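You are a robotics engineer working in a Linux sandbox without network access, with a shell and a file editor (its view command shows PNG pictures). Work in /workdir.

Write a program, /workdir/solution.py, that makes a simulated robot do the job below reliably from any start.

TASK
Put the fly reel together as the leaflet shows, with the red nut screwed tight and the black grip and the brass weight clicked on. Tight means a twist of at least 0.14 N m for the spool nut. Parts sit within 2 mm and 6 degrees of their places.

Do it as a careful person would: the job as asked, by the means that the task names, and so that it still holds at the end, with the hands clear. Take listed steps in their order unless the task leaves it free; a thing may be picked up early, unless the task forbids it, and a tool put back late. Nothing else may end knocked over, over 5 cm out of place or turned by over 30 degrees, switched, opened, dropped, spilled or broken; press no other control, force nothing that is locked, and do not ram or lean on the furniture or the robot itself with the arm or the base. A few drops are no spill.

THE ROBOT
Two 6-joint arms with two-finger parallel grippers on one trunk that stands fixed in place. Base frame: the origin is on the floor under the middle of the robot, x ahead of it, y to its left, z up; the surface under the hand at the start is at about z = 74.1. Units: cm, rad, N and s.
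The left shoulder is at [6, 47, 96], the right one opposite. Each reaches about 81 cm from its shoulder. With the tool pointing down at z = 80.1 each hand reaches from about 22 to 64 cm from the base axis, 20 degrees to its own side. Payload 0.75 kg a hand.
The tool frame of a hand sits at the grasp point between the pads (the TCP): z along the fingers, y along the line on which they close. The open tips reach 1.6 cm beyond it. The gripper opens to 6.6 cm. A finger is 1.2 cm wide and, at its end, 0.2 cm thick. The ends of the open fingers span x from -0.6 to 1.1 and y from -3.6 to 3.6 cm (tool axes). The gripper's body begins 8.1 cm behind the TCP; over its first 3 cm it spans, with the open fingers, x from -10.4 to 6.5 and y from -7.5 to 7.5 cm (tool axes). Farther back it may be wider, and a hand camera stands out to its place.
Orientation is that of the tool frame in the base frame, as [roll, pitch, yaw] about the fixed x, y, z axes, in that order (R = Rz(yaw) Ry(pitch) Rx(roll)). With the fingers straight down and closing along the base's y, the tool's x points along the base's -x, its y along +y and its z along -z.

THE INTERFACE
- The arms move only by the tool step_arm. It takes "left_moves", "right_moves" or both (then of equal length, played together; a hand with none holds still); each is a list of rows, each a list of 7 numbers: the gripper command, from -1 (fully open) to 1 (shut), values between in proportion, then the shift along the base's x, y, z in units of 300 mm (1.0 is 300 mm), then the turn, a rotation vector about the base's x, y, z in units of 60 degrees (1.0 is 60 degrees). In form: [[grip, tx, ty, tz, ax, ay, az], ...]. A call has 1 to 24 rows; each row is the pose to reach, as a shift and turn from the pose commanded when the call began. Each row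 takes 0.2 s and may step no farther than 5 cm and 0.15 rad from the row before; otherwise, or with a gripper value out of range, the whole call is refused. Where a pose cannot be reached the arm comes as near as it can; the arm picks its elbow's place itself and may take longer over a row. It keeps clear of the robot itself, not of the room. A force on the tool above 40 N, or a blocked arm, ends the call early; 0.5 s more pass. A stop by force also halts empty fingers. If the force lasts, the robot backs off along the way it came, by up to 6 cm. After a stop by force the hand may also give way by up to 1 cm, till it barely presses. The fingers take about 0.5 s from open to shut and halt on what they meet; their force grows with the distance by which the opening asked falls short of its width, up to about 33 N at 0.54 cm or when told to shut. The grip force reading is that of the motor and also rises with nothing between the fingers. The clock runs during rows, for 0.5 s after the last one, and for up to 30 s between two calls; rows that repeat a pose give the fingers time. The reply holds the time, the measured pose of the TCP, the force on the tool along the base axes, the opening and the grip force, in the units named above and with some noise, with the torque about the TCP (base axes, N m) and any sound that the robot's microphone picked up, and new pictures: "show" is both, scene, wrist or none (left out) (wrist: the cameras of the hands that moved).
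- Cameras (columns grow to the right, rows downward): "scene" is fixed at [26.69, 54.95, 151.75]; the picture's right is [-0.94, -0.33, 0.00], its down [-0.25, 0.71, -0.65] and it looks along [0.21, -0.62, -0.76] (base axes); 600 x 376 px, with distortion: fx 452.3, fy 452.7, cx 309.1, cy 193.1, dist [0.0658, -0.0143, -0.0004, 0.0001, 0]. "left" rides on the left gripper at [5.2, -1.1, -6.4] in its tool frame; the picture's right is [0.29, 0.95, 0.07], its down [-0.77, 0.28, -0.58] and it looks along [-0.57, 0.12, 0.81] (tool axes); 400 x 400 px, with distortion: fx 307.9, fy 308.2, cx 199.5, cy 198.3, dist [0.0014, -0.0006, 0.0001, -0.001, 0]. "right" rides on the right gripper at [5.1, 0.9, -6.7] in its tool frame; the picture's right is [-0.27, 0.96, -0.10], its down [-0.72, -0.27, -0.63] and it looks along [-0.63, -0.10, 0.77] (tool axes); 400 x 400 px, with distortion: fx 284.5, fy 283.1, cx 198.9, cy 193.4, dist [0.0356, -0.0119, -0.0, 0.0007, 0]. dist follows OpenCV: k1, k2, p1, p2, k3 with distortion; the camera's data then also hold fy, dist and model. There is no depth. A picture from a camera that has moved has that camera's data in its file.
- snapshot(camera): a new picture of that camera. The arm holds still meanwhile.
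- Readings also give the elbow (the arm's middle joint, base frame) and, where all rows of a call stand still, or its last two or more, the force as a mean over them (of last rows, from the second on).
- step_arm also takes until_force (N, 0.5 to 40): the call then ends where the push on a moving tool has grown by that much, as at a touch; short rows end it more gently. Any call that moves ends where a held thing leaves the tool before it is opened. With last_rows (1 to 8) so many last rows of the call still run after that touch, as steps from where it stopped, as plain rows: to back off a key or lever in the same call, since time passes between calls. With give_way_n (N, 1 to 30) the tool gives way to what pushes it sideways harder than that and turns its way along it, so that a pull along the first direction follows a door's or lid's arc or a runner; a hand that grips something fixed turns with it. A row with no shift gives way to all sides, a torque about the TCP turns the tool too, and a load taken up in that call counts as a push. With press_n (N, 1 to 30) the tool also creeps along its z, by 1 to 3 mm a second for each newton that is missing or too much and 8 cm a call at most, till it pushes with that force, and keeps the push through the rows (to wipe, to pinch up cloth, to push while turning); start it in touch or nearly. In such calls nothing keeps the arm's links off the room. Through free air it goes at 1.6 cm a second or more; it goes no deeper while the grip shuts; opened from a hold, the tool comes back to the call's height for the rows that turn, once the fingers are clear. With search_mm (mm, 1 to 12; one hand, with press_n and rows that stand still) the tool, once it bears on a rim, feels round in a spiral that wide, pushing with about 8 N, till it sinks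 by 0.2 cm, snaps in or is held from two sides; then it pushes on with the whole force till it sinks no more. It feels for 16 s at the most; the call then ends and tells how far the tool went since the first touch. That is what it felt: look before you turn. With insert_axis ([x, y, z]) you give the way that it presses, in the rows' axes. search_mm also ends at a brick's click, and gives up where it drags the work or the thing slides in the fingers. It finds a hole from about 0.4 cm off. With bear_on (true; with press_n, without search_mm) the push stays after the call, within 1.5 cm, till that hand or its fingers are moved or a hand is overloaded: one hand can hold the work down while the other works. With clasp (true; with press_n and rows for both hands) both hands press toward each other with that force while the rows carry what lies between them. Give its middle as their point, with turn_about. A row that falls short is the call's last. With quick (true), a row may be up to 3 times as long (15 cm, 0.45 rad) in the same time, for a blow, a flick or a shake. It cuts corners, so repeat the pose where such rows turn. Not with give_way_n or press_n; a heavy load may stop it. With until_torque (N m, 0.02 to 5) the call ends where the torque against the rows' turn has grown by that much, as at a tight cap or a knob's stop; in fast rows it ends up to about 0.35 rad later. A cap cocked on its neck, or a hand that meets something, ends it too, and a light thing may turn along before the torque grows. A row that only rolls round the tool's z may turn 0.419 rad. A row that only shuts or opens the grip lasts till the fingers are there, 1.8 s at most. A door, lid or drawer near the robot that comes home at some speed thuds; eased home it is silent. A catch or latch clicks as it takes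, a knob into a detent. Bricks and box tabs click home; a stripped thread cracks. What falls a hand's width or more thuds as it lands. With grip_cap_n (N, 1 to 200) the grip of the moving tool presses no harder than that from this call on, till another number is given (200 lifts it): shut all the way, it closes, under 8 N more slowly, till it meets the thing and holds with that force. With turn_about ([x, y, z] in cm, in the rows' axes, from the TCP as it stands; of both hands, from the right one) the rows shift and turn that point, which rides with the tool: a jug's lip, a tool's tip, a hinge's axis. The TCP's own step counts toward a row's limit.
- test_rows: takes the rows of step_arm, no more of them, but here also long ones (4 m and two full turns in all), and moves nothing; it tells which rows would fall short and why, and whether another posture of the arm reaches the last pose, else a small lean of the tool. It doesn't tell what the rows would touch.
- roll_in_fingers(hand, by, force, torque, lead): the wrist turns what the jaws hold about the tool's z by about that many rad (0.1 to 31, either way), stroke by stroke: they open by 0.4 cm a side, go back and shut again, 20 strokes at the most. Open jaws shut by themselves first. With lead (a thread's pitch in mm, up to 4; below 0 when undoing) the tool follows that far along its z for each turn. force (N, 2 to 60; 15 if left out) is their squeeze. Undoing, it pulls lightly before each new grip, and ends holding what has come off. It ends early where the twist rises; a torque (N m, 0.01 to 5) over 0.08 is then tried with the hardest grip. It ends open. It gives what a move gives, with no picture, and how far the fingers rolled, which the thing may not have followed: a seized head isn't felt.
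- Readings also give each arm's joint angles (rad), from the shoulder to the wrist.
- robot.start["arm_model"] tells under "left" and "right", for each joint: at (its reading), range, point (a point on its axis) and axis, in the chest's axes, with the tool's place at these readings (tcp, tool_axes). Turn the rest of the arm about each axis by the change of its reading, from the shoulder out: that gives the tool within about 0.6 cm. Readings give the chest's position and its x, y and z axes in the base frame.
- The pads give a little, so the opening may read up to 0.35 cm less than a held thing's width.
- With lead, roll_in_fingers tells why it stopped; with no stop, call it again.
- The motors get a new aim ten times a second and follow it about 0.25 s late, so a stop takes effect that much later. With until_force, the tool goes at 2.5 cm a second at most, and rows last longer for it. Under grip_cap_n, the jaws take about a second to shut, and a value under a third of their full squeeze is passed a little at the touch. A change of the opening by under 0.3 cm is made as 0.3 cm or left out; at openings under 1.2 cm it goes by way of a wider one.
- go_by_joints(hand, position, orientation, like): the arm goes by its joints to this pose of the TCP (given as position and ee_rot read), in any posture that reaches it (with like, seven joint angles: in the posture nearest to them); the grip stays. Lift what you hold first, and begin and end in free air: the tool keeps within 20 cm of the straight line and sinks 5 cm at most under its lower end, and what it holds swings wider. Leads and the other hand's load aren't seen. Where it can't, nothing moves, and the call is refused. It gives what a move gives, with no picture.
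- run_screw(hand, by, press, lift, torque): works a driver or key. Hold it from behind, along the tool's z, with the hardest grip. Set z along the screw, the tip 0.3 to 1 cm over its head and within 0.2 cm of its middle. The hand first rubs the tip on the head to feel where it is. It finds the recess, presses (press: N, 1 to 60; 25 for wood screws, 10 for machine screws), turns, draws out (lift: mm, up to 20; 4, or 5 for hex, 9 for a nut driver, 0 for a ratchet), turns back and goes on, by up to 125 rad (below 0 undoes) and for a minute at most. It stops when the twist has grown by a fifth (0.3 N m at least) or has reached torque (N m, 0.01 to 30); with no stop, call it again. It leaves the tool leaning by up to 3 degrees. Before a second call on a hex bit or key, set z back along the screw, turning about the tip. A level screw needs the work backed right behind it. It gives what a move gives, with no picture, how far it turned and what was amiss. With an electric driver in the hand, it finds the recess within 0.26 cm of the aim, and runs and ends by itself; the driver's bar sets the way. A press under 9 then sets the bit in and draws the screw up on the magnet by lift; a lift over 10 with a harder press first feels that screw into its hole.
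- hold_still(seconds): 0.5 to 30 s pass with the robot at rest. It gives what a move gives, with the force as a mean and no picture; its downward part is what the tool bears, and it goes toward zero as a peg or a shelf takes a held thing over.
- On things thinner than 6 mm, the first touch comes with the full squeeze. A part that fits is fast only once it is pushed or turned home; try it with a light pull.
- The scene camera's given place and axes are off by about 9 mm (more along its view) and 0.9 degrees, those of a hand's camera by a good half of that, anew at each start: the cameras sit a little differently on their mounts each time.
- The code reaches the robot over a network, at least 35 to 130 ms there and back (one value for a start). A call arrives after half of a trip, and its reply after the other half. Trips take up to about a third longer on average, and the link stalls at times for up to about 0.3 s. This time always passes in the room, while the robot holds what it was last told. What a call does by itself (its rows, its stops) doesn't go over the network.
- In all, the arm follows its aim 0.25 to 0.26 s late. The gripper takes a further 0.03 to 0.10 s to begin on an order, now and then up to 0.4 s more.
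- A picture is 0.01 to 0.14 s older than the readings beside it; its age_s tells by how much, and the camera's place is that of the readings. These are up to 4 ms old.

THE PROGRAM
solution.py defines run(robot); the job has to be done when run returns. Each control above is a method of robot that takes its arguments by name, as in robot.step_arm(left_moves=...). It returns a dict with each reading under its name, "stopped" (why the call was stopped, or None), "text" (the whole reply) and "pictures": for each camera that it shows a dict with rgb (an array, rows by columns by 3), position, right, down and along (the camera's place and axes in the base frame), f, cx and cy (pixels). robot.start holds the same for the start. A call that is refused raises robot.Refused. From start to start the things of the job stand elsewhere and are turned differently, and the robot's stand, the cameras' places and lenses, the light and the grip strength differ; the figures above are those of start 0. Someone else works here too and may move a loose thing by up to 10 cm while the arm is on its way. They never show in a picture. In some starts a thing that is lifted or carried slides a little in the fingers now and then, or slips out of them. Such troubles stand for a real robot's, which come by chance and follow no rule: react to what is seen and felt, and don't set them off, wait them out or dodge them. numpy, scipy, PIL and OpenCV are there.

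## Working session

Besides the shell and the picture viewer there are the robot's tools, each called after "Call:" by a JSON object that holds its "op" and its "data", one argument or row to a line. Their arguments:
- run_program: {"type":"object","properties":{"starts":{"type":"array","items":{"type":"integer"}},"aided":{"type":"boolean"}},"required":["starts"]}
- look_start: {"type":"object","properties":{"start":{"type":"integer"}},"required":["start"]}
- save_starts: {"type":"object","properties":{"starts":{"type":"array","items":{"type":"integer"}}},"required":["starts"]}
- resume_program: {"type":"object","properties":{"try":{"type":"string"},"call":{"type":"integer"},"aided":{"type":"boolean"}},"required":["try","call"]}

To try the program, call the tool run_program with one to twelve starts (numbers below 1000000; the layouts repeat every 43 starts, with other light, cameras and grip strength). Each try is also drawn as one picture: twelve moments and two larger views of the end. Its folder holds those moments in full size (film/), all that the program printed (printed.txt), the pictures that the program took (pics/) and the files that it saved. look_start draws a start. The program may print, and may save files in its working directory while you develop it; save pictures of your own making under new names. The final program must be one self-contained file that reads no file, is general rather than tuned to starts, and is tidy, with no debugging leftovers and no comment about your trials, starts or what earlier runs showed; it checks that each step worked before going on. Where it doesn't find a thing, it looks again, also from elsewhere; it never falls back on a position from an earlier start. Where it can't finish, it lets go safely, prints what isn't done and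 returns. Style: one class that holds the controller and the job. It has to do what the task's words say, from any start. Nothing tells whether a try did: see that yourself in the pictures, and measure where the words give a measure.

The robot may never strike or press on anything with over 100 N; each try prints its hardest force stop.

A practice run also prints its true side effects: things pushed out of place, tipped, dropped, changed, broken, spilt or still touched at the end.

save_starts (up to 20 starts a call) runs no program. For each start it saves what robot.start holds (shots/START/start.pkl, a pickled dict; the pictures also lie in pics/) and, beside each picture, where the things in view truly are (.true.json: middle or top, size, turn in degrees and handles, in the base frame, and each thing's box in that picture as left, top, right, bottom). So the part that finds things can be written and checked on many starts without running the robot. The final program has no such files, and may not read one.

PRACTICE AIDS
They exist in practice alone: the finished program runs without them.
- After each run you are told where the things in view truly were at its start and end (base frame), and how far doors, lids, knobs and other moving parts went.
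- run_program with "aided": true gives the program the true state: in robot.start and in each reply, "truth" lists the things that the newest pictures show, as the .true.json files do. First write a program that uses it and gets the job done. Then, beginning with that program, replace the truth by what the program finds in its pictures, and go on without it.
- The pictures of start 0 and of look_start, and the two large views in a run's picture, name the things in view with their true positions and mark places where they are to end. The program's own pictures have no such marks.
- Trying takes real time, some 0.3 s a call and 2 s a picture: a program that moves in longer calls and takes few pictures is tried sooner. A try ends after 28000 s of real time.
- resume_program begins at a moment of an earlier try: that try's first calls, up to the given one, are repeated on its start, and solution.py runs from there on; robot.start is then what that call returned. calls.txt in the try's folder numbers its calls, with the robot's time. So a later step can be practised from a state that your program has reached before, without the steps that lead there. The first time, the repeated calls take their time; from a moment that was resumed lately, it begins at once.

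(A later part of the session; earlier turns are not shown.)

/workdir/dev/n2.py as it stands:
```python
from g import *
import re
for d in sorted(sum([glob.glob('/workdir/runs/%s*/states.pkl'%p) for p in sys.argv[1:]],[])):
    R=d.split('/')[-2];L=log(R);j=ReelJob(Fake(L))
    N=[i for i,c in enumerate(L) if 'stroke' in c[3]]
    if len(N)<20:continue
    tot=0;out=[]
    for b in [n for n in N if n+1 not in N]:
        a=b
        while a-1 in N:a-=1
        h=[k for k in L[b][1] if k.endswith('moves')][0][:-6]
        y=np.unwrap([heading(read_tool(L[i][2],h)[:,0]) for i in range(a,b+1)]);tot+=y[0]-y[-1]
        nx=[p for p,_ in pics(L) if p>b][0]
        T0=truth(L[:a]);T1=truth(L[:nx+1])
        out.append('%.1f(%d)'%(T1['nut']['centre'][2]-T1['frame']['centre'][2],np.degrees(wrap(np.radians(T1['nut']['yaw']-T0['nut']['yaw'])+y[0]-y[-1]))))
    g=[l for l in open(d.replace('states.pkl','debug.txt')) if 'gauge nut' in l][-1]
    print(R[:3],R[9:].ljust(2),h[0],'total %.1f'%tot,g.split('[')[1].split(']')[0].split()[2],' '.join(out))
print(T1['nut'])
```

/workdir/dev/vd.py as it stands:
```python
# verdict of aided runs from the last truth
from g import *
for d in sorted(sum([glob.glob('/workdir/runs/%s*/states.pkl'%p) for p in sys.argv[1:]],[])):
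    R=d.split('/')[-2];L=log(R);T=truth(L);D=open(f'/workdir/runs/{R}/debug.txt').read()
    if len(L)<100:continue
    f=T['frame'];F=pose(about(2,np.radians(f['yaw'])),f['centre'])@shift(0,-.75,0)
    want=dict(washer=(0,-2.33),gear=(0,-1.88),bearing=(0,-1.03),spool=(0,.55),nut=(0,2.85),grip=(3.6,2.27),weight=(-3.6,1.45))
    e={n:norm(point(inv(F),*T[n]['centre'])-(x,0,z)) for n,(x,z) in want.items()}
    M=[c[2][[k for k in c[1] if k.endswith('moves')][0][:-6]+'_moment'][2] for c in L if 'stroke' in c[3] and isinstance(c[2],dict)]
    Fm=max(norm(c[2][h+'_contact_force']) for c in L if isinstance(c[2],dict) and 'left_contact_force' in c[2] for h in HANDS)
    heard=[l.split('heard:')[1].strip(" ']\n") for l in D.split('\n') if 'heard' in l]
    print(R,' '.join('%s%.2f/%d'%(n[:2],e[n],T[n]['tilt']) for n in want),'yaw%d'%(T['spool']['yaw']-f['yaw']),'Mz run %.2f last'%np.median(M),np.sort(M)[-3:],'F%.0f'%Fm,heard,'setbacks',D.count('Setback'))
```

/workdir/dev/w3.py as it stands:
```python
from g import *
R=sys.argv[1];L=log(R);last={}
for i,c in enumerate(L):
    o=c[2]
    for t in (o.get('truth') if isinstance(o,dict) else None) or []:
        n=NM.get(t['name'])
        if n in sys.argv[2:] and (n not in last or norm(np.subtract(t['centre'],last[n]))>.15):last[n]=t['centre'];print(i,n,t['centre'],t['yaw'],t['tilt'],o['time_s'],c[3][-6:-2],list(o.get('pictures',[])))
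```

```bash
cd /workdir && cat src/00_head* src/05_shapes* src/30_motion*
```

```text
"""Puts a fly reel together with two arms, guided by the cameras on their hands (cm, rad, N)."""

import itertools

import cv2
import numpy as np
from numpy.linalg import inv, norm
from scipy.optimize import least_squares
from scipy.spatial.transform import Rotation

HANDS = ("left", "right")
DROOP = np.array([0, -1.4, 6.3, 0, 0, 0]) / 1000            # steady lag of each joint
FRICTION = np.array([2.8, 7.5, 8, 3.6, 4.5, 3.4]) / 1000    # lag against the way it last moved
STIFFNESS = np.array([43, 265, 227, 10.4, 37, 10.4]) * 100  # N cm per rad
WIDE = 6.6    # full opening of the jaws
SLOPE = 0.47  # lean of the leaflet
TIPS = 1.67   # the fingertips along the tool's z
SEEN = 0.36   # the least agreement of an outline with a picture that counts as seeing a thing
TIGHT = 0.215  # N m read at the wrist: the twist asked for, and the wrist's own friction on top
HOME = 0.3    # how far above its seat a part that is home may seem to be
TRUNK_FRONT, TRUNK_TOP = 16.5, 84.5
ERROR_SIZES = np.r_[0.022, 0.014, 0.016, 0.045, 0.025, 0.04,  # joint zeros; then sag, base tilt, camera shift and turn
                    [0.007] * 6, [0.01] * 2, [0.04] * 3, [0.008] * 3]


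# ---------------------------------------------------------------- the things, each from its foot

def lathed(*profile, bore, marks=(), through=True, **more):
    """A round part from its (radius, height) profile and the circles that show on its ends."""
    (foot, _), (head, height) = profile[0], profile[-1]
    rings = [(0, 0, radius, 0) for radius in (foot, bore, *marks)]
    rings += [(0, 0, radius, height) for radius in ((head, bore, *marks) if through else (head,))]
    solid = [(0, 0, 0, min(low[0], high[0]), low[1], high[1]) for low, high in zip(profile, profile[1:])]
    return dict(rings=rings, flanks=[(0, 0, *profile)], solid=solid, radius=max(profile)[0], height=height,
                bore=bore, through=through, **more)


def discs(circle, radius, z, hours):
    return [(circle * np.cos(hour * np.pi / 6), circle * np.sin(hour * np.pi / 6), radius, z) for hour in hours]


def rectangle(x, y, z):
    corners = [(x[0], y[0], z), (x[1], y[0], z), (x[1], y[1], z), (x[0], y[1], z)]
    return list(zip(corners, corners[1:] + corners[:1]))


# Edges: rings (x, y, radius, z), flanks (x, y, profile) and lines. Bodies: solid tubes
# (x, y, inner radius, outer radius, foot, top) and boxes (corner, corner). The fingers take
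# a part at the height `hold`, where they read `width`.
SHAPES = {
    "frame": dict(
        rings=discs(3.7, 0.585, 0.4, range(12)) + [(0, 0, 5.3, 2), (0, 0, 5.08, 2), (0, 0, 5.3, 0.2)],
        flanks=[(0, 0, (0.39, 1), (0.39, 4.85)), (0, 0, (0.27, 5.1), (0.27, 5.7))],
        lines=rectangle((-3.15, 3.15), (6.56, 6.79), 1.79) + rectangle((-0.85, 0.85), (5.3, 6.5), 1.62)[1::2],
        solid=[(0, 0, 5.08, 5.3, 0.2, 2), (0, 0, 0, 5.3, 0.2, 0.4), (0, 0, 0, 0.385, 0, 5), (0, 0, 0, 0.265, 5, 5.8)],
        boxes=[((-3.15, 5.3, 0), (3.15, 6.8, 1.8))], radius=5.3, height=5.8, hold=3.9, width=0.72),
    "spool": dict(
        rings=discs(3.1, 0.53, 2.4, (1, 2, 3, 4, 5, 7, 8, 9, 10, 11)) + [
            (0, 0, 4.7, 2.4), (0, 0, 4.7, 0.1), (0, 0, 1.6, 3.55), (0, 0, 0.5, 3.55),
            (3.6, 0, 0.72, 2.4), (-3.6, 0, 0.73, 2.4)],
        flanks=[(3.6, 0, (0.29, 2.4), (0.29, 4.2)), (-3.6, 0, (0.24, 2.4), (0.24, 3.15)),
                (0, 0, (1.6, 2.4), (1.6, 3.55))],
        solid=[(0, 0, 0, 4.7, 2.15, 2.4), (0, 0, 0, 4.7, 0.1, 0.35), (0, 0, 0, 4.1, 0.1, 2.4),
               (0, 0, 0, 1.6, 2.4, 3.55), (3.6, 0, 0, 0.29, 2.4, 4.3), (-3.6, 0, 0, 0.24, 2.4, 3.2)],
        radius=4.7, height=4.2, hold=3.0, width=2.98),
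    "washer": lathed((2.3, 0), (2.3, 0.4), bore=0.42, hold=0.15, width=4.35),
    "gear": lathed((1.82, 0), (1.82, 0.5), bore=0.5, hold=0.18, width=3.5, toothed=True),
    "nut": lathed((1.31, 0), (1.31, 1.23), (1.06, 1.38), bore=0.3, through=False, hold=0.85, width=2.55),
    "bearing": lathed((0.895, 0), (0.895, 1.2), bore=0.5, marks=(0.6, 0.74), hold=0.65, width=1.63),
    "weight": lathed((0.68, 0), (0.66, 1.2), bore=0.34, through=False, hold=0.7, width=1.25),
    "grip": lathed((0.74, 0), (0.74, 1.86), (0.9, 2.31), (0.84, 2.65), bore=0.3, through=False, hold=1.95, width=1.62),
    "rest": dict(lines=rectangle((-9.5, 9.5), (-3, 3), 0.6), radius=3, height=1.5,
                 boxes=[((-9.5, -3, 0), (9.5, 3, 0.6)), ((-9.5, -0.9, 0), (9.5, 0.9, 1.5))]),
    "mat": dict(lines=rectangle((-13, 13), (-27, 27), 0), boxes=[((-99, -99, -9), (99, 99, 0))]),
    "trunk": dict(boxes=[((-30, -60, 0), (TRUNK_FRONT, 60, TRUNK_TOP))]),
}
TRUNK_GUARD = dict(boxes=[((-30, -60, 0), (17.9, 60, 85.3))])  # where the robot won't let its hands go

# The parts in the leaflet's order, each with its peg: what bears the peg, the peg's x there,
# the height of its tip, and that of the part's foot when it is home.
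PEGS = {"washer": ("frame", 0, 5.8, 0.4), "gear": ("frame", 0, 5.8, 0.8), "bearing": ("frame", 0, 5.8, 1.3),
        "spool": ("frame", 0, 5.8, 1.35), "nut": ("spool", 0, 4.5, 3.65), "grip": ("spool", 3.6, 4.3, 2.45),
        "weight": ("spool", -3.6, 3.2, 2.45)}
# How far above its home a part is when it has slid down its peg as far as the fingers take it without force.
SLID = {"washer": 0.25, "gear": 0.25, "bearing": 3.8, "spool": 0.15, "nut": 0.6, "grip": 0.4, "weight": 0.15}
CLICK_ON = ("grip", "weight")
PUSH_FITS = ("bearing", *CLICK_ON)
PLAINEST_FIRST = ("spool", "gear", "washer", "nut", "weight", "bearing", "grip")  # the order in which they are sought

# Bounds on a part's colour, as log(red / green) and log(green / blue).
GREY, BRASS = ((-0.22, -0.25), (0.25, 0.3)), ((-0.1, 0.25), (0.5, 3))
TINTS = {"frame": ((-3, -0.1), (-0.15, 1)), "spool": ((-0.2, -0.2), (0.45, 0.5)), "washer": ((0, 0.1), (0.65, 1.2)),
         "gear": ((-0.1, -0.1), (0.5, 3)), "nut": ((0.55, -1), (4, 2)), "bearing": GREY, "weight": BRASS, "grip": GREY}

# The hand in the tool's axes; a finger's y counts outward from its pad.
FINGER_EDGES = [((-0.09, 0.02, 1.67), (0.58, 0.02, 1.67)), ((-0.28, 0.04, 1.48), (-1.9, 0.5, -3)),
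                ((0.8, 0.25, 1.56), (1.32, 1.38, -1))]
FINGER_FACETS = [((0.08, 0.26, -0.2), (-0.95, 0.54, -3)), ((0.13, 0.26, -0.2), (0.32, 0.61, -2)),
                 ((0.68, 0.39, 1), (1.18, 0.89, -2))]
FINGER_CORNERS = [(-0.3, -0.06, 1.76), (0.86, -0.06, 1.76), (0.86, 0.3, 1.76), (1.45, 1.5, -1), (1.45, -0.06, -1),
                  (-2.5, 0.4, -4.3), (2.7, 0, -4), (2.7, 2.8, -4), (-2, 2.8, -4)]
FINGER_BALLS = [(0, 0.1, 1.5, 0.2), (0.57, 0.1, 1.5, 0.2), (-0.15, 0.27, 0.9, 0.35), (0.6, 0.27, 0.9, 0.35),
                (-0.35, 0.45, 0, 0.52), (0.65, 0.45, 0, 0.52), (-0.55, 0.7, -1.2, 0.75), (0.7, 0.7, -1.2, 0.75),
                (-0.9, 1.1, -3, 1.15), (1.1, 1.1, -3, 1.15), (-1.2, 1.3, -5.3, 1.6), (1.9, 1.3, -5.3, 1.6)]
HAND_BALLS = [(0, -5.8, -9.3, 2.1), (0, 5.8, -9.3, 2.1), (0, -2, -11, 3.8), (0, 2, -11, 3.8), (0, 0, -16, 3.5),
              (0, 0, -21, 4.5), (-9.3, 0, -12.3, 3), (-5.5, 0, -12.5, 2.5)]


class ReelJob:
    """The controller of both arms, what it knows of the table, and the steps of the job.

    A step that goes wrong raises RuntimeError and is then tried afresh.
    """

    def __init__(self, robot):
        self.robot, self.reply = robot, robot.start
        self.arm, self.errors, self.mount, self.aim = {}, {}, {}, {}
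        for hand in HANDS:
            picture = robot.start["pictures"][hand]
            camera = pose(np.transpose([picture[axis] for axis in ("right", "down", "along")]), picture["position"])
            self.arm[hand], self.errors[hand] = read_arm(robot.start, hand), 0 * ERROR_SIZES
            self.mount[hand] = inv(read_tool(robot.start, hand)) @ camera
        self.jaws = dict.fromkeys(HANDS, WIDE)
        self.level = 74.4                  # height of the mat, until it is measured
        self.shapes = dict(SHAPES)
        self.places = {"trunk": shift()}   # poses of the things that are not in a hand
        self.held = {}                     # hand: name of a part and its pose in the tool's axes
        self.built = []                    # the parts that are on their pegs
        self.mistaken = []                 # name and spot, where a close look did not show that part
        self.snapped = False               # whether the part in work was heard to click on
        self.sightings, self.misfit = [], 0.0
        self.setbacks, self.dice = 0, np.random.default_rng(0)

    # ------------------------------------------------------------ moving

    def read(self, hand):
        return joint_angles(self.arm[hand], read_tool(self.reply, hand))

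    def joints(self, hand):
        read = self.read(hand)
        return read + misreading(self.arm[hand], read, self.errors[hand])

    def tool(self, hand):
        return tool_pose(self.arm[hand], self.joints(hand))

    def settle(self, hand):
        """Command the pose that the arm stands at, so that the rows' origin is known."""
        read = self.read(hand)
        aim = self.aim[hand] = tool_pose(self.arm[hand], read - trailing(self.arm[hand], read, 0))
        try:
            self.reply = self.robot.go_by_joints(
                hand=hand, position=aim[:3, 3].tolist(), like=list(self.reply[hand + "_joint angles"]),
                orientation=Rotation.from_matrix(aim[:3, :3]).as_euler("xyz").tolist())
        except self.robot.Refused:
            self.aim[hand] = read_tool(self.reply, hand)

    def send(self, hand, aims, show="none"):
        """Play commanded poses as rows of step_arm."""
        poses = [self.aim[hand]]
        for aim in aims:
            poses += list(between(poses[-1], aim, steps_for(poses[-1], aim, 4.5, 0.145)))
        for first in range(1, len(poses), 21):
            origin, batch = poses[first - 1], poses[first:first + 21]
            rows = [[1 - 2 * self.jaws[hand] / WIDE, *(aim - origin)[:3, 3] / 30,
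                     *spin_of(aim[:3, :3] @ origin[:3, :3].T) * 3 / np.pi] for aim in batch]
            self.reply = self.robot.step_arm(**{hand + "_moves": np.array(rows).tolist()},
                                             show=show if first + 21 >= len(poses) else "none")
            self.snapped |= "snap" in self.reply["text"]
            self.aim[hand] = batch[-1]
            if self.reply["stopped"] or "short by" in self.reply["text"]:
                why = self.reply["stopped"] or "it fell short"
                self.settle(hand)
                raise RuntimeError(f"the {hand} arm stopped ({why})")

    def follow(self, hand, path, push=0.0, rest=0, show="none"):
        """Go through true joint angles, allowing for friction, and bear down with a force if asked."""
        arm, errors, path = self.arm[hand], self.errors[hand], np.array(path)
        if not np.isfinite(path).all():
            raise RuntimeError(f"the {hand} arm does not reach that far")
        read = path - misreading(arm, path - misreading(arm, path, errors), errors)
        way = np.clip(np.diff(np.vstack([self.read(hand), read]), axis=0) / 0.002, -1, 1)
        if push:
            way[:, 1:3] = 1, 0
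        aims = list(tool_pose(arm, read - trailing(arm, read, way) + push * yielding(arm, read[-1])))
        self.send(hand, aims + aims[-1:] * (rest + (show != "none")), show)

    def line(self, hand, goal, stride=0.7, **how):
        start = self.tool(hand)
        self.follow(hand, joint_angles(self.arm[hand], between(start, goal, steps_for(start, goal, stride))), **how)

    def set_jaws(self, hand, opening, show="none"):
        self.jaws[hand] = min(opening, WIDE)
        self.send(hand, [self.aim[hand]] * 2, show)
        return self.reply[hand + "_grip_width"]

    def gaps(self, points, but=()):
        """How far points are from the nearest thing; until the leaflet is found, all that lies far ahead counts."""
        gaps = [distance_to(self.shapes[name], carry(inv(place), points))
                for name, place in self.places.items() if name not in but]
        if "leaflet" not in self.places:
            front, rise = max(self.places.get("frame", shift())[0, 3] + 7, 46), points[..., 2] - self.level
            gaps.append(np.maximum((front - points[..., 0]) * np.cos(SLOPE) + rise * np.sin(SLOPE), rise - 27))
        return np.min(gaps, axis=0)

    def room(self, hand, tools, opening=WIDE, but=()):
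        """For each tool pose, the gaps around the balls that stand for the hand and for what it holds."""
        finger = np.array(FINGER_BALLS) + (0, opening / 2, 0, 0)
        balls = [*finger, *finger * (1, -1, 1, 1), *HAND_BALLS, (*point(self.mount[hand], z=-2), 2.2)]
        if hand in self.held:
            name, grasp = self.held[hand]
            radius = SHAPES[name]["radius"]
            rim = about(2, np.arange(8) * np.pi / 4) @ (0.75 * radius, 0, 0.2 * radius)
            balls += [(*spot, 0.4 * radius) for spot in carry(grasp, rim) if name not in but]
        balls = np.array(balls)
        q = joint_angles(self.arm[hand], tools)
        read = tool_pose(self.arm[hand], q - misreading(self.arm[hand], q, self.errors[hand]))
        guard = distance_to(TRUNK_GUARD, carry(read, balls[:, :3]))
        return np.fmin(self.gaps(carry(tools, balls[:, :3]), but), guard) - balls[:, 3]

    def travel(self, hand, goal, show="none"):
        """Swing to a pose by the joints, drawing the arm in as far as the things in between require."""
        other = HANDS[hand == "left"]
        if goal is not PARKED[hand] and norm((self.tool(other) - PARKED[other])[:3, 3]) > 8:
            self.travel(other, PARKED[other])
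        arm = self.arm[hand]
        ends = np.array([self.joints(hand), joint_angles(arm, goal)])
        if not np.isfinite(ends).all():
            raise RuntimeError(f"the {hand} arm does not reach that far")
        inward = (joint_angles(arm, PARKED[hand]) - ends) * (0, 1, 1, 1, 1, 0)
        ways = []
        for shares in itertools.product((0, 0.12, 0.3, 0.6, 1), repeat=2):
            stops = np.array([ends[0], *ends + inward * np.c_[list(shares)], ends[1]])
            tools = tool_pose(arm, stops)
            counts = [max(steps_for(tools[i], tools[i + 1], 3), int(np.abs(stops[i + 1] - stops[i]).max() / 0.12))
                      for i in range(3)]
            path = np.vstack([np.linspace(stops[i], stops[i + 1], counts[i] + 1)[1:]
                              for i in range(3) if i == 1 or shares[i // 2]])
            gap = self.room(hand, tool_pose(arm, path), self.reply[hand + "_grip_width"]).min()
            ways.append((len(path) - 60 * min(gap, 2), path))
        self.follow(hand, min(ways, key=lambda way: way[0])[1], show=show)

    def lower(self, hand, goal, stride):
        """Go straight down to a pose in steps; gives how far above it something holds the tool up, or zero."""
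        height = (self.tool(hand) - goal)[2, 3]
        for step in np.linspace(height, 0, int(abs(height) / stride) + 2)[1:]:
            self.line(hand, shift(z=step) @ goal, 0.6 * stride)
            height = (self.tool(hand) - goal)[2, 3]
            DEBUG('lower', step, (self.tool(hand) - shift(z=step) @ goal)[:3, 3], self.reply[hand + "_contact_force"])
            if height > step + (0.25 if self.reply[hand + "_contact_force"][2] > 5.5 else 0.4):
                return height
        return 0.0

    def circle(self, hand, centre, radius, sink=0.0, twist=0.0, push=0.0):
        """Wiggle the tool about a pose, in rounds that widen and close again."""
        steps = np.arange(1, 21)
        sizes = np.minimum(np.minimum(steps / 5, (20 - steps) / 4), 1)
        offsets = np.c_[radius * sizes * np.cos(steps), radius * sizes * np.sin(steps), -sink * steps / 20]
        tools = turned(centre, about(2, twist * sizes * np.sin(1.7 * steps)), point(centre @ PINCH))
        self.follow(hand, joint_angles(self.arm[hand], pose(np.eye(3), offsets) @ tools), push)

    def press(self, hand, name, goal, most):
        """Push a part down towards a tool pose, harder whenever it stalls, until it clicks on or sits firmly."""
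        force, stalled = 7.0, False
        for _ in range(40):
            x, y, height = point(self.tool(hand) - goal)
            if height < 0.15 and name not in CLICK_ON:
                most = min(most, force + 4 * (force < 20))
            if force > most or height < -0.7 or self.snapped:
                break
            aim = shift(-0.7 * x, -0.7 * y, height) @ goal
            if stalled and name not in CLICK_ON and height > 0.3:
                self.circle(hand, aim, 0.25, twist=0.08, push=force)
            else:
                self.line(hand, aim, push=force, rest=1)
            DEBUG('press', force, (self.tool(hand) - goal)[:3, 3], self.reply[hand + "_contact_force"])
            stalled = height - (self.tool(hand) - goal)[2, 3] < 0.2
            force += 4 * stalled

    def reaches(self, spot):
        """How far a point is from each shoulder, seen from above."""
        return np.array([norm((spot - self.arm[hand]["shoulder"])[..., :2], axis=-1) for hand in HANDS])

    def reel_hand(self):
        """The hand whose shoulder is nearer to the reel, and the way it heads to get there."""
        hand = HANDS[self.reaches(point(self.places["frame"])).argmin()]
        return hand, heading(point(self.places["frame"]) - self.arm[hand]["shoulder"])
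```

```bash
cd /workdir && cat dev/drop.py dev/sb.sh; sh dev/sb.sh 031; cd dev; python vd.py 031; python n2.py 031
```

```text
# ---- DEV ONLY: open the jaws on the way, to exercise the recovery code
_send, DROPPED = ReelJob.send, {}
def _dropping(self, hand, aims, show="none"):
    import traceback
    stack = [f.name for f in traceback.extract_stack()]
    if "rng" not in DROPPED:
        DROPPED["rng"] = np.random.default_rng(int(1000 * abs(self.robot.start["left_position"][0])) + SEED)
    if hand in self.held and "travel" in stack and "let_go" not in stack:
        name, rng = self.held[hand][0], DROPPED["rng"]
        if name not in DROPPED and rng.random() < CHANCE.get(name, 0):
            DROPPED[name] = True
            _send(self, hand, aims[:1 + int(rng.uniform(*WHERE) * len(aims))])
            self.jaws[hand] = self.reply[hand + "_grip_width"] + 0.7
            _send(self, hand, [self.aim[hand]] * 2)
            self.jaws[hand] = 0
            _send(self, hand, [self.aim[hand]] * 2)
            print("TESTDROP", name, point(self.tool(hand)))
            raise RuntimeError("test drop")
    _send(self, hand, aims, show)
ReelJob.send = _dropping
SEED, WHERE = 0, (0, 0.55)
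CHANCE = dict(frame=0.2, washer=0.3, gear=0.3, bearing=0.5, spool=0.15, nut=0.6, grip=0.3, weight=0.6)
# setbacks of runs: sh dev/sb.sh 025 [context]
for d in /workdir/runs/$1*; do echo "== $(basename $d)"; grep -v " lower " $d/debug.txt | grep -B${2:-0} "Setback\|While\|REFUSED" | cut -c1-170; done
== 031_start19
Setback: test drop.
--
Setback: the gear is nowhere to be seen.
--
Setback: the gear is nowhere to be seen.
--
Setback: the gear is nowhere to be seen.
--
Setback: the gear is nowhere to be seen.
--
Setback: the gear is nowhere to be seen.
== 031_start24
Setback: test drop.
--
Setback: test drop.
== 031_start25
Setback: the grip is nowhere to be seen.
--
Setback: test drop.
--
Setback: test drop.
--
Setback: test drop.
--
Setback: test drop.
--
Setback: the grip is nowhere to be seen.
--
Setback: the grip is nowhere to be seen.
--
Setback: the grip is nowhere to be seen.
--
Setback: the grip is nowhere to be seen.
--
Setback: the grip is nowhere to be seen.
--
Setback: the grip is nowhere to be seen.
== 031_start3
Setback: test drop.
--
Setback: test drop.
--
Setback: test drop.
== 031_start33
Setback: test drop.
--
Setback: test drop.
--
Setback: the fingers missed the bearing.
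--
Setback: test drop.
--
Setback: test drop.
== 031_start34
Setback: test drop.
--
Setback: test drop.
--
Setback: test drop.
== 031_start36
Setback: test drop.
--
Setback: the bearing does not go onto its peg.
--
Setback: the bearing is not where it was.
--
Setback: the bearing is not where it was.
--
Setback: the bearing is not where it was.
--
Setback: the bearing does not go onto its peg.
== 031_start37
Setback: test drop.
== 031_start39
Setback: test drop.
--
Setback: test drop.
--
Setback: test drop.
--
Setback: the weight was not heard to click on.
== 031_start9
Setback: test drop.
--
Setback: the washer is nowhere to be seen.
--
Setback: the washer is nowhere to be seen.
--
Setback: the washer is nowhere to be seen.
--
Setback: the washer is nowhere to be seen.
--
Setback: the washer is nowhere to be seen.
031_start19 wa0.07/0 ge5.18/0 be10.04/0 sp33.36/3 nu13.80/0 gr10.21/86 we23.44/0 yaw-19 Mz run nan last [] F28 [] setbacks 6
031_start24 wa0.08/0 ge0.05/0 be0.08/1 sp0.07/1 nu0.07/0 gr0.14/1 we0.08/1 yaw2 Mz run 0.04 last [0.29 0.3  0.33] F30 ['snap', 'snap'] setbacks 2
031_start25 wa0.05/0 ge0.07/0 be0.05/180 sp0.09/0 nu0.06/0 gr79.05/85 we13.64/0 yaw1 Mz run 0.04 last [0.3  0.32 0.39] F33 ['thud, thud'] setbacks 11
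031_start3 wa0.04/0 ge0.09/0 be0.09/1 sp0.06/1 nu0.10/0 gr0.03/1 we0.08/1 yaw0 Mz run 0.08 last [0.34 0.46 0.56] F31 ['snap', 'snap'] setbacks 3
031_start33 wa0.08/0 ge0.05/0 be0.08/0 sp0.07/0 nu0.07/0 gr0.11/0 we0.15/0 yaw-1 Mz run 0.05 last [0.27 0.4  0.4 ] F29 ['snap', 'snap'] setbacks 5
031_start34 wa0.08/0 ge0.13/0 be0.08/180 sp0.07/0 nu0.07/0 gr0.09/0 we0.06/0 yaw0 Mz run 0.06 last [0.37 0.38 0.4 ] F33 ['thud', 'snap', 'snap'] setbacks 3
031_start36 wa0.05/0 ge0.05/0 be16.78/0 sp17.08/0 nu15.60/0 gr8.79/0 we36.62/0 yaw-62 Mz run nan last [] F28 [] setbacks 6
031 24 l total 37.9 0. 3.3(0) 3.2(-4) 3.2(20) 3.1(-15) 3.0(-13) 2.9(-14) 2.8(0) 2.8(15) 2.8(13)
031 25 r total 38.1 0.01 3.3(1) 3.3(0) 3.2(0) 3.1(1) 3.0(0) 3.0(0) 2.9(0) 2.8(1) 2.8(6)
031 3  l total 38.6 0.01 3.4(5) 3.3(1) 3.2(-12) 3.1(-2) 3.1(-5) 3.0(-6) 2.9(0) 2.9(25) 2.9(15)
031 33 r total 38.7 -0.02 3.3(0) 3.3(0) 3.2(-4) 3.1(14) 3.0(-14) 2.9(0) 2.9(0) 2.8(28) 2.8(16)
031 34 r total 39.5 0.02 3.4(6) 3.2(-2) 3.2(-1) 3.1(8) 3.0(0) 2.9(-1) 2.8(12) 2.8(2) 2.8(29)
031 39 r total 37.1 0.03 3.3(3) 3.2(8) 3.2(-14) 3.1(-15) 3.0(-15) 2.9(-14) 2.8(-5) 2.8(18)
{'name': 'spool nut', 'centre': [37.2, -5.9, 80.4], 'size': [2.7, 2.7, 1.4], 'yaw': 64.0, 'tilt': 0, 'foot_top_z': [79.7, 81.1]}
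numpy/_core/fromnumeric.py:3860: RuntimeWarning: Mean of empty slice.
  return _methods._mean(a, axis=axis, dtype=dtype,
numpy/_core/_methods.py:144: RuntimeWarning: invalid value encountered in scalar divide
  ret = ret.dtype.type(ret / rcount)
Traceback (most recent call last):
  File "/workdir/dev/vd.py", line 11, in <module>
    heard=[l.split('heard:')[1].strip(" ']\n") for l in D.split('\n') if 'heard' in l]
           ~~~~~~~~~~~~~~~~~^^^
IndexError: list index out of range
```

```bash
cd /workdir/dev && sed -i "s/if 'heard' in l\]/if 'heard:' in l]/" vd.py && python vd.py 031 2>/dev/null | tail -3; grep -v " lower " ../runs/031_start25/debug.txt | sed -n 1,75p | cut -c1-190; python w3.py 031_start25 grip
```

```text
031_start36 wa0.05/0 ge0.05/0 be16.78/0 sp17.08/0 nu15.60/0 gr8.79/0 we36.62/0 yaw-62 Mz run nan last [] F28 [] setbacks 6
031_start39 wa0.09/0 ge0.06/0 be0.09/1 sp0.10/1 nu0.08/0 gr0.11/1 we0.15/1 yaw0 Mz run 0.07 last [0.3  0.3  0.34] F33 ['snap', 'snap'] setbacks 4
031_start9 wa5.72/50 ge12.75/0 be15.13/0 sp24.12/0 nu14.40/0 gr10.43/86 we24.88/0 yaw-40 Mz run nan last [] F29 [] setbacks 6
22 frame left 0 0.85 0.63 0.34 [-0.84 -0.76 -0.33]
22 frame left 0 0.80 0.89 0.17 [ 0.07 -0.12 -0.04]
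22 frame left 0 0.83 1.00 0.72 [-0.1   0.3  -0.07]
22 frame right 0 0.81 0.68 1.47 [1.36 0.58 0.76]
23 frame right 0 0.85 1.00 0.44 [-0.15 -0.07 -0.14]
   # 24 ['heard: thud, thud']
25 frame right 0 0.74 0.74 149.92 [ 0.25 -8.06 -0.02]
28 frame right 1 0.79 1.00 0.32 [-0.11  0.09  0.  ]
30 frame right 1 0.77 1.00 0.52 [-0.08  0.1   0.03]
31 frame right 1 0.75 1.00 0.31 [0.02 0.05 0.04]
32 frame right 1 0.80 1.00 0.20 [-0.03  0.02 -0.01]
33 frame right 1 0.78 1.00 0.56 [-0.04 -0.01 -0.01]
34 frame right 1 0.77 1.00 0.52 [ 0.02  0.03 -0.  ]
36 frame left 1 0.78 0.94 0.41 [-0.02  0.02  0.01]
38 frame left 1 0.80 0.94 0.42 [ 0.1  -0.02  0.03]
39 frame not seen 0.32 0.91
41 frame left 1 0.84 0.93 0.33 [ 0.03 -0.01  0.03]
42 frame left 1 0.81 0.93 0.70 [-0.01  0.07 -0.  ]
44 frame not seen 0.35 0.93
46 frame left 1 0.80 0.95 0.93 [ 0.03  0.03 -0.04]
48 frame not seen 0.32 0.91
67 leaflet 77 91
67 mat 0.41
67 rest 0.56
67 spool [[0.76, 0.84, 38.3, -20.47, 76.25, 1.0]]
67 | TRUE spool [-0.5   0.23  0.05] tilt 0/0 dyaw -0
67 gear [[0.72, 0.8, 43.14, 23.57, 75.99, 1.0]]
67 | TRUE gear [-0.56  0.27  0.19] tilt 1/0
67 washer [[0.5, 0.67, 49.28, 23.33, 75.91, 1.0], [0.33, 0.68, 49.28, 23.33, 75.92, 1.0]]
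67 | TRUE washer [-0.62  0.23  0.11] tilt 0/0
67 nut [[0.69, 0.67, 56.43, -17.92, 74.85, 1.0], [0.59, 0.69, 56.43, -17.92, 74.86, 1.0]]
67 | TRUE nut [-0.47  0.28  0.05] tilt 0/0
67 weight [[0.59, 0.63, 31.79, 8.04, 74.84, 1.0], [0.61, 0.56, 31.76, 8.02, 74.93, 1.0], [0.43, 0.19, 56.87, 3.68, 74.52, -1.0]]
67 | TRUE weight [-0.51  0.24  0.14] tilt 0/0
67 bearing [[0.81, 0.69, 56.94, 3.68, 74.75, 1.0], [0.72, 0.7, 56.83, 3.7, 74.87, 1.0]]
67 | TRUE bearing [-0.56  0.28  0.05] tilt 1/0
67 grip [[0.22, 0.31, 32.45, 20.79, 74.73, 0.06], [0.24, 0.21, 32.34, 24.41, 76.03, 0.06], [0.23, 0.15, 68.1, -22.48, 74.53, 0.07]]
67 | TRUE grip [ 3.65 30.49 74.13] tilt 87/85
67 survey 9.77 17 | TRUE frame [-0.52  0.33 -0.12] tilt 0/0 dyaw 0
71 locate grip 0.12 | TRUE grip [ 3.71 30.12 73.39] tilt 86/85
90 leaflet 68 85
90 mat 0.42
90 rest 0.56
90 spool [[0.74, 0.84, 38.27, -20.47, 76.17, 1.0]]
90 | TRUE spool [-0.53  0.23 -0.03] tilt 0/0 dyaw -0
90 gear [[0.73, 0.83, 43.06, 23.58, 75.93, 1.0], [0.53, 0.82, 43.07, 23.59, 75.9, 1.0]]
90 | TRUE gear [-0.64  0.28  0.13] tilt 0/0
90 washer [[0.48, 0.64, 49.21, 23.35, 75.79, 1.0], [0.31, 0.64, 49.2, 23.35, 75.8, 1.0], [0.3, 0.26, 35.86, 21.65, 73.78, 1.0]]
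90 | TRUE washer [-0.69  0.25 -0.01] tilt 0/0
90 nut [[0.7, 0.69, 56.4, -17.92, 74.69, 1.0], [0.58, 0.7, 56.4, -17.92, 74.69, 1.0]]
90 | TRUE nut [-0.5   0.28 -0.11] tilt 0/0
90 weight [[0.64, 0.61, 31.79, 8.14, 74.66, 1.0], [0.61, 0.6, 31.79, 8.14, 74.65, 1.0]]
90 | TRUE weight [-0.51  0.34 -0.04] tilt 0/0
90 bearing [[0.8, 0.68, 56.83, 3.68, 74.73, 1.0], [0.71, 0.68, 56.83, 3.68, 74.73, 1.0]]
90 | TRUE bearing [-0.67  0.28  0.03] tilt 0/0
90 grip [[0.31, 0.24, 32.3, 22.23, 74.33, 0.06], [0.27, 0.18, 32.29, 24.35, 76.11, 0.06], [0.31, 0.09, 32.82, 24.07, 74.69, 0.07]]
90 | TRUE grip [ 3.5  31.93 73.73] tilt 86/85
94 locate grip 0.11 | TRUE grip [ 3.66 30.56 73.52] tilt 87/85
113 leaflet 75 81
113 mat 0.42
113 rest 0.56
113 spool [[0.75, 0.83, 38.27, -20.46, 76.16, 1.0]]
113 | TRUE spool [-0.53  0.24 -0.04] tilt 0/0 dyaw -0
113 gear [[0.73, 0.84, 43.07, 23.59, 75.9, 1.0]]
113 | TRUE gear [-0.63  0.29  0.1 ] tilt 0/0
113 washer [[0.48, 0.63, 49.23, 23.38, 75.71, 1.0], [0.31, 0.65, 49.23, 23.38, 75.71, 1.0], [0.31, 0.2, 35.7, 21.75, 74.74, 1.0]]
113 | TRUE washer [-0.67  0.28 -0.09] tilt 0/0
113 nut [[0.7, 0.68, 56.38, -17.91, 74.69, 1.0], [0.58, 0.68, 56.38, -17.91, 74.7, 1.0]]
113 | TRUE nut [-0.52  0.29 -0.11] tilt 0/0
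113 weight [[0.61, 0.63, 31.78, 8.14, 74.64, 1.0], [0.61, 0.62, 31.76, 8.13, 74.72, 1.0], [0.44, 0.19, 56.75, 3.79, 74.43, -1.0]]
113 | TRUE weight [-0.52  0.34 -0.06] tilt 0/0
113 bearing [[0.79, 0.68, 56.8, 3.75, 74.62, 1.0], [0.67, 0.67, 56.8, 3.71, 74.73, 1.0]]
113 | TRUE bearing [-0.7   0.35 -0.08] tilt 0/0
113 grip [[0.31, 0.29, 32.2, 24.47, 74.53, 0.06], [0.27, 0.21, 32.3, 24.34, 76.02, 0.06], [0.23, 0.21, 66.9, -20.81, 75.84, 0.07]]
113 | TRUE grip [ 3.4  34.17 73.93] tilt 87/85
0 grip [32.5, 1.8, 74.9] -85.0 86 0.0 [] ['scene', 'right', 'left']
24 grip [28.7, -10.5, 0.8] -141.0 98 53.0 ['survey', 'look_from', 'travel', 'follow'] []
25 grip [28.8, -9.7, 0.6] -124.0 85 55.2 ['survey', 'look_from', 'travel', 'follow'] ['right']
```

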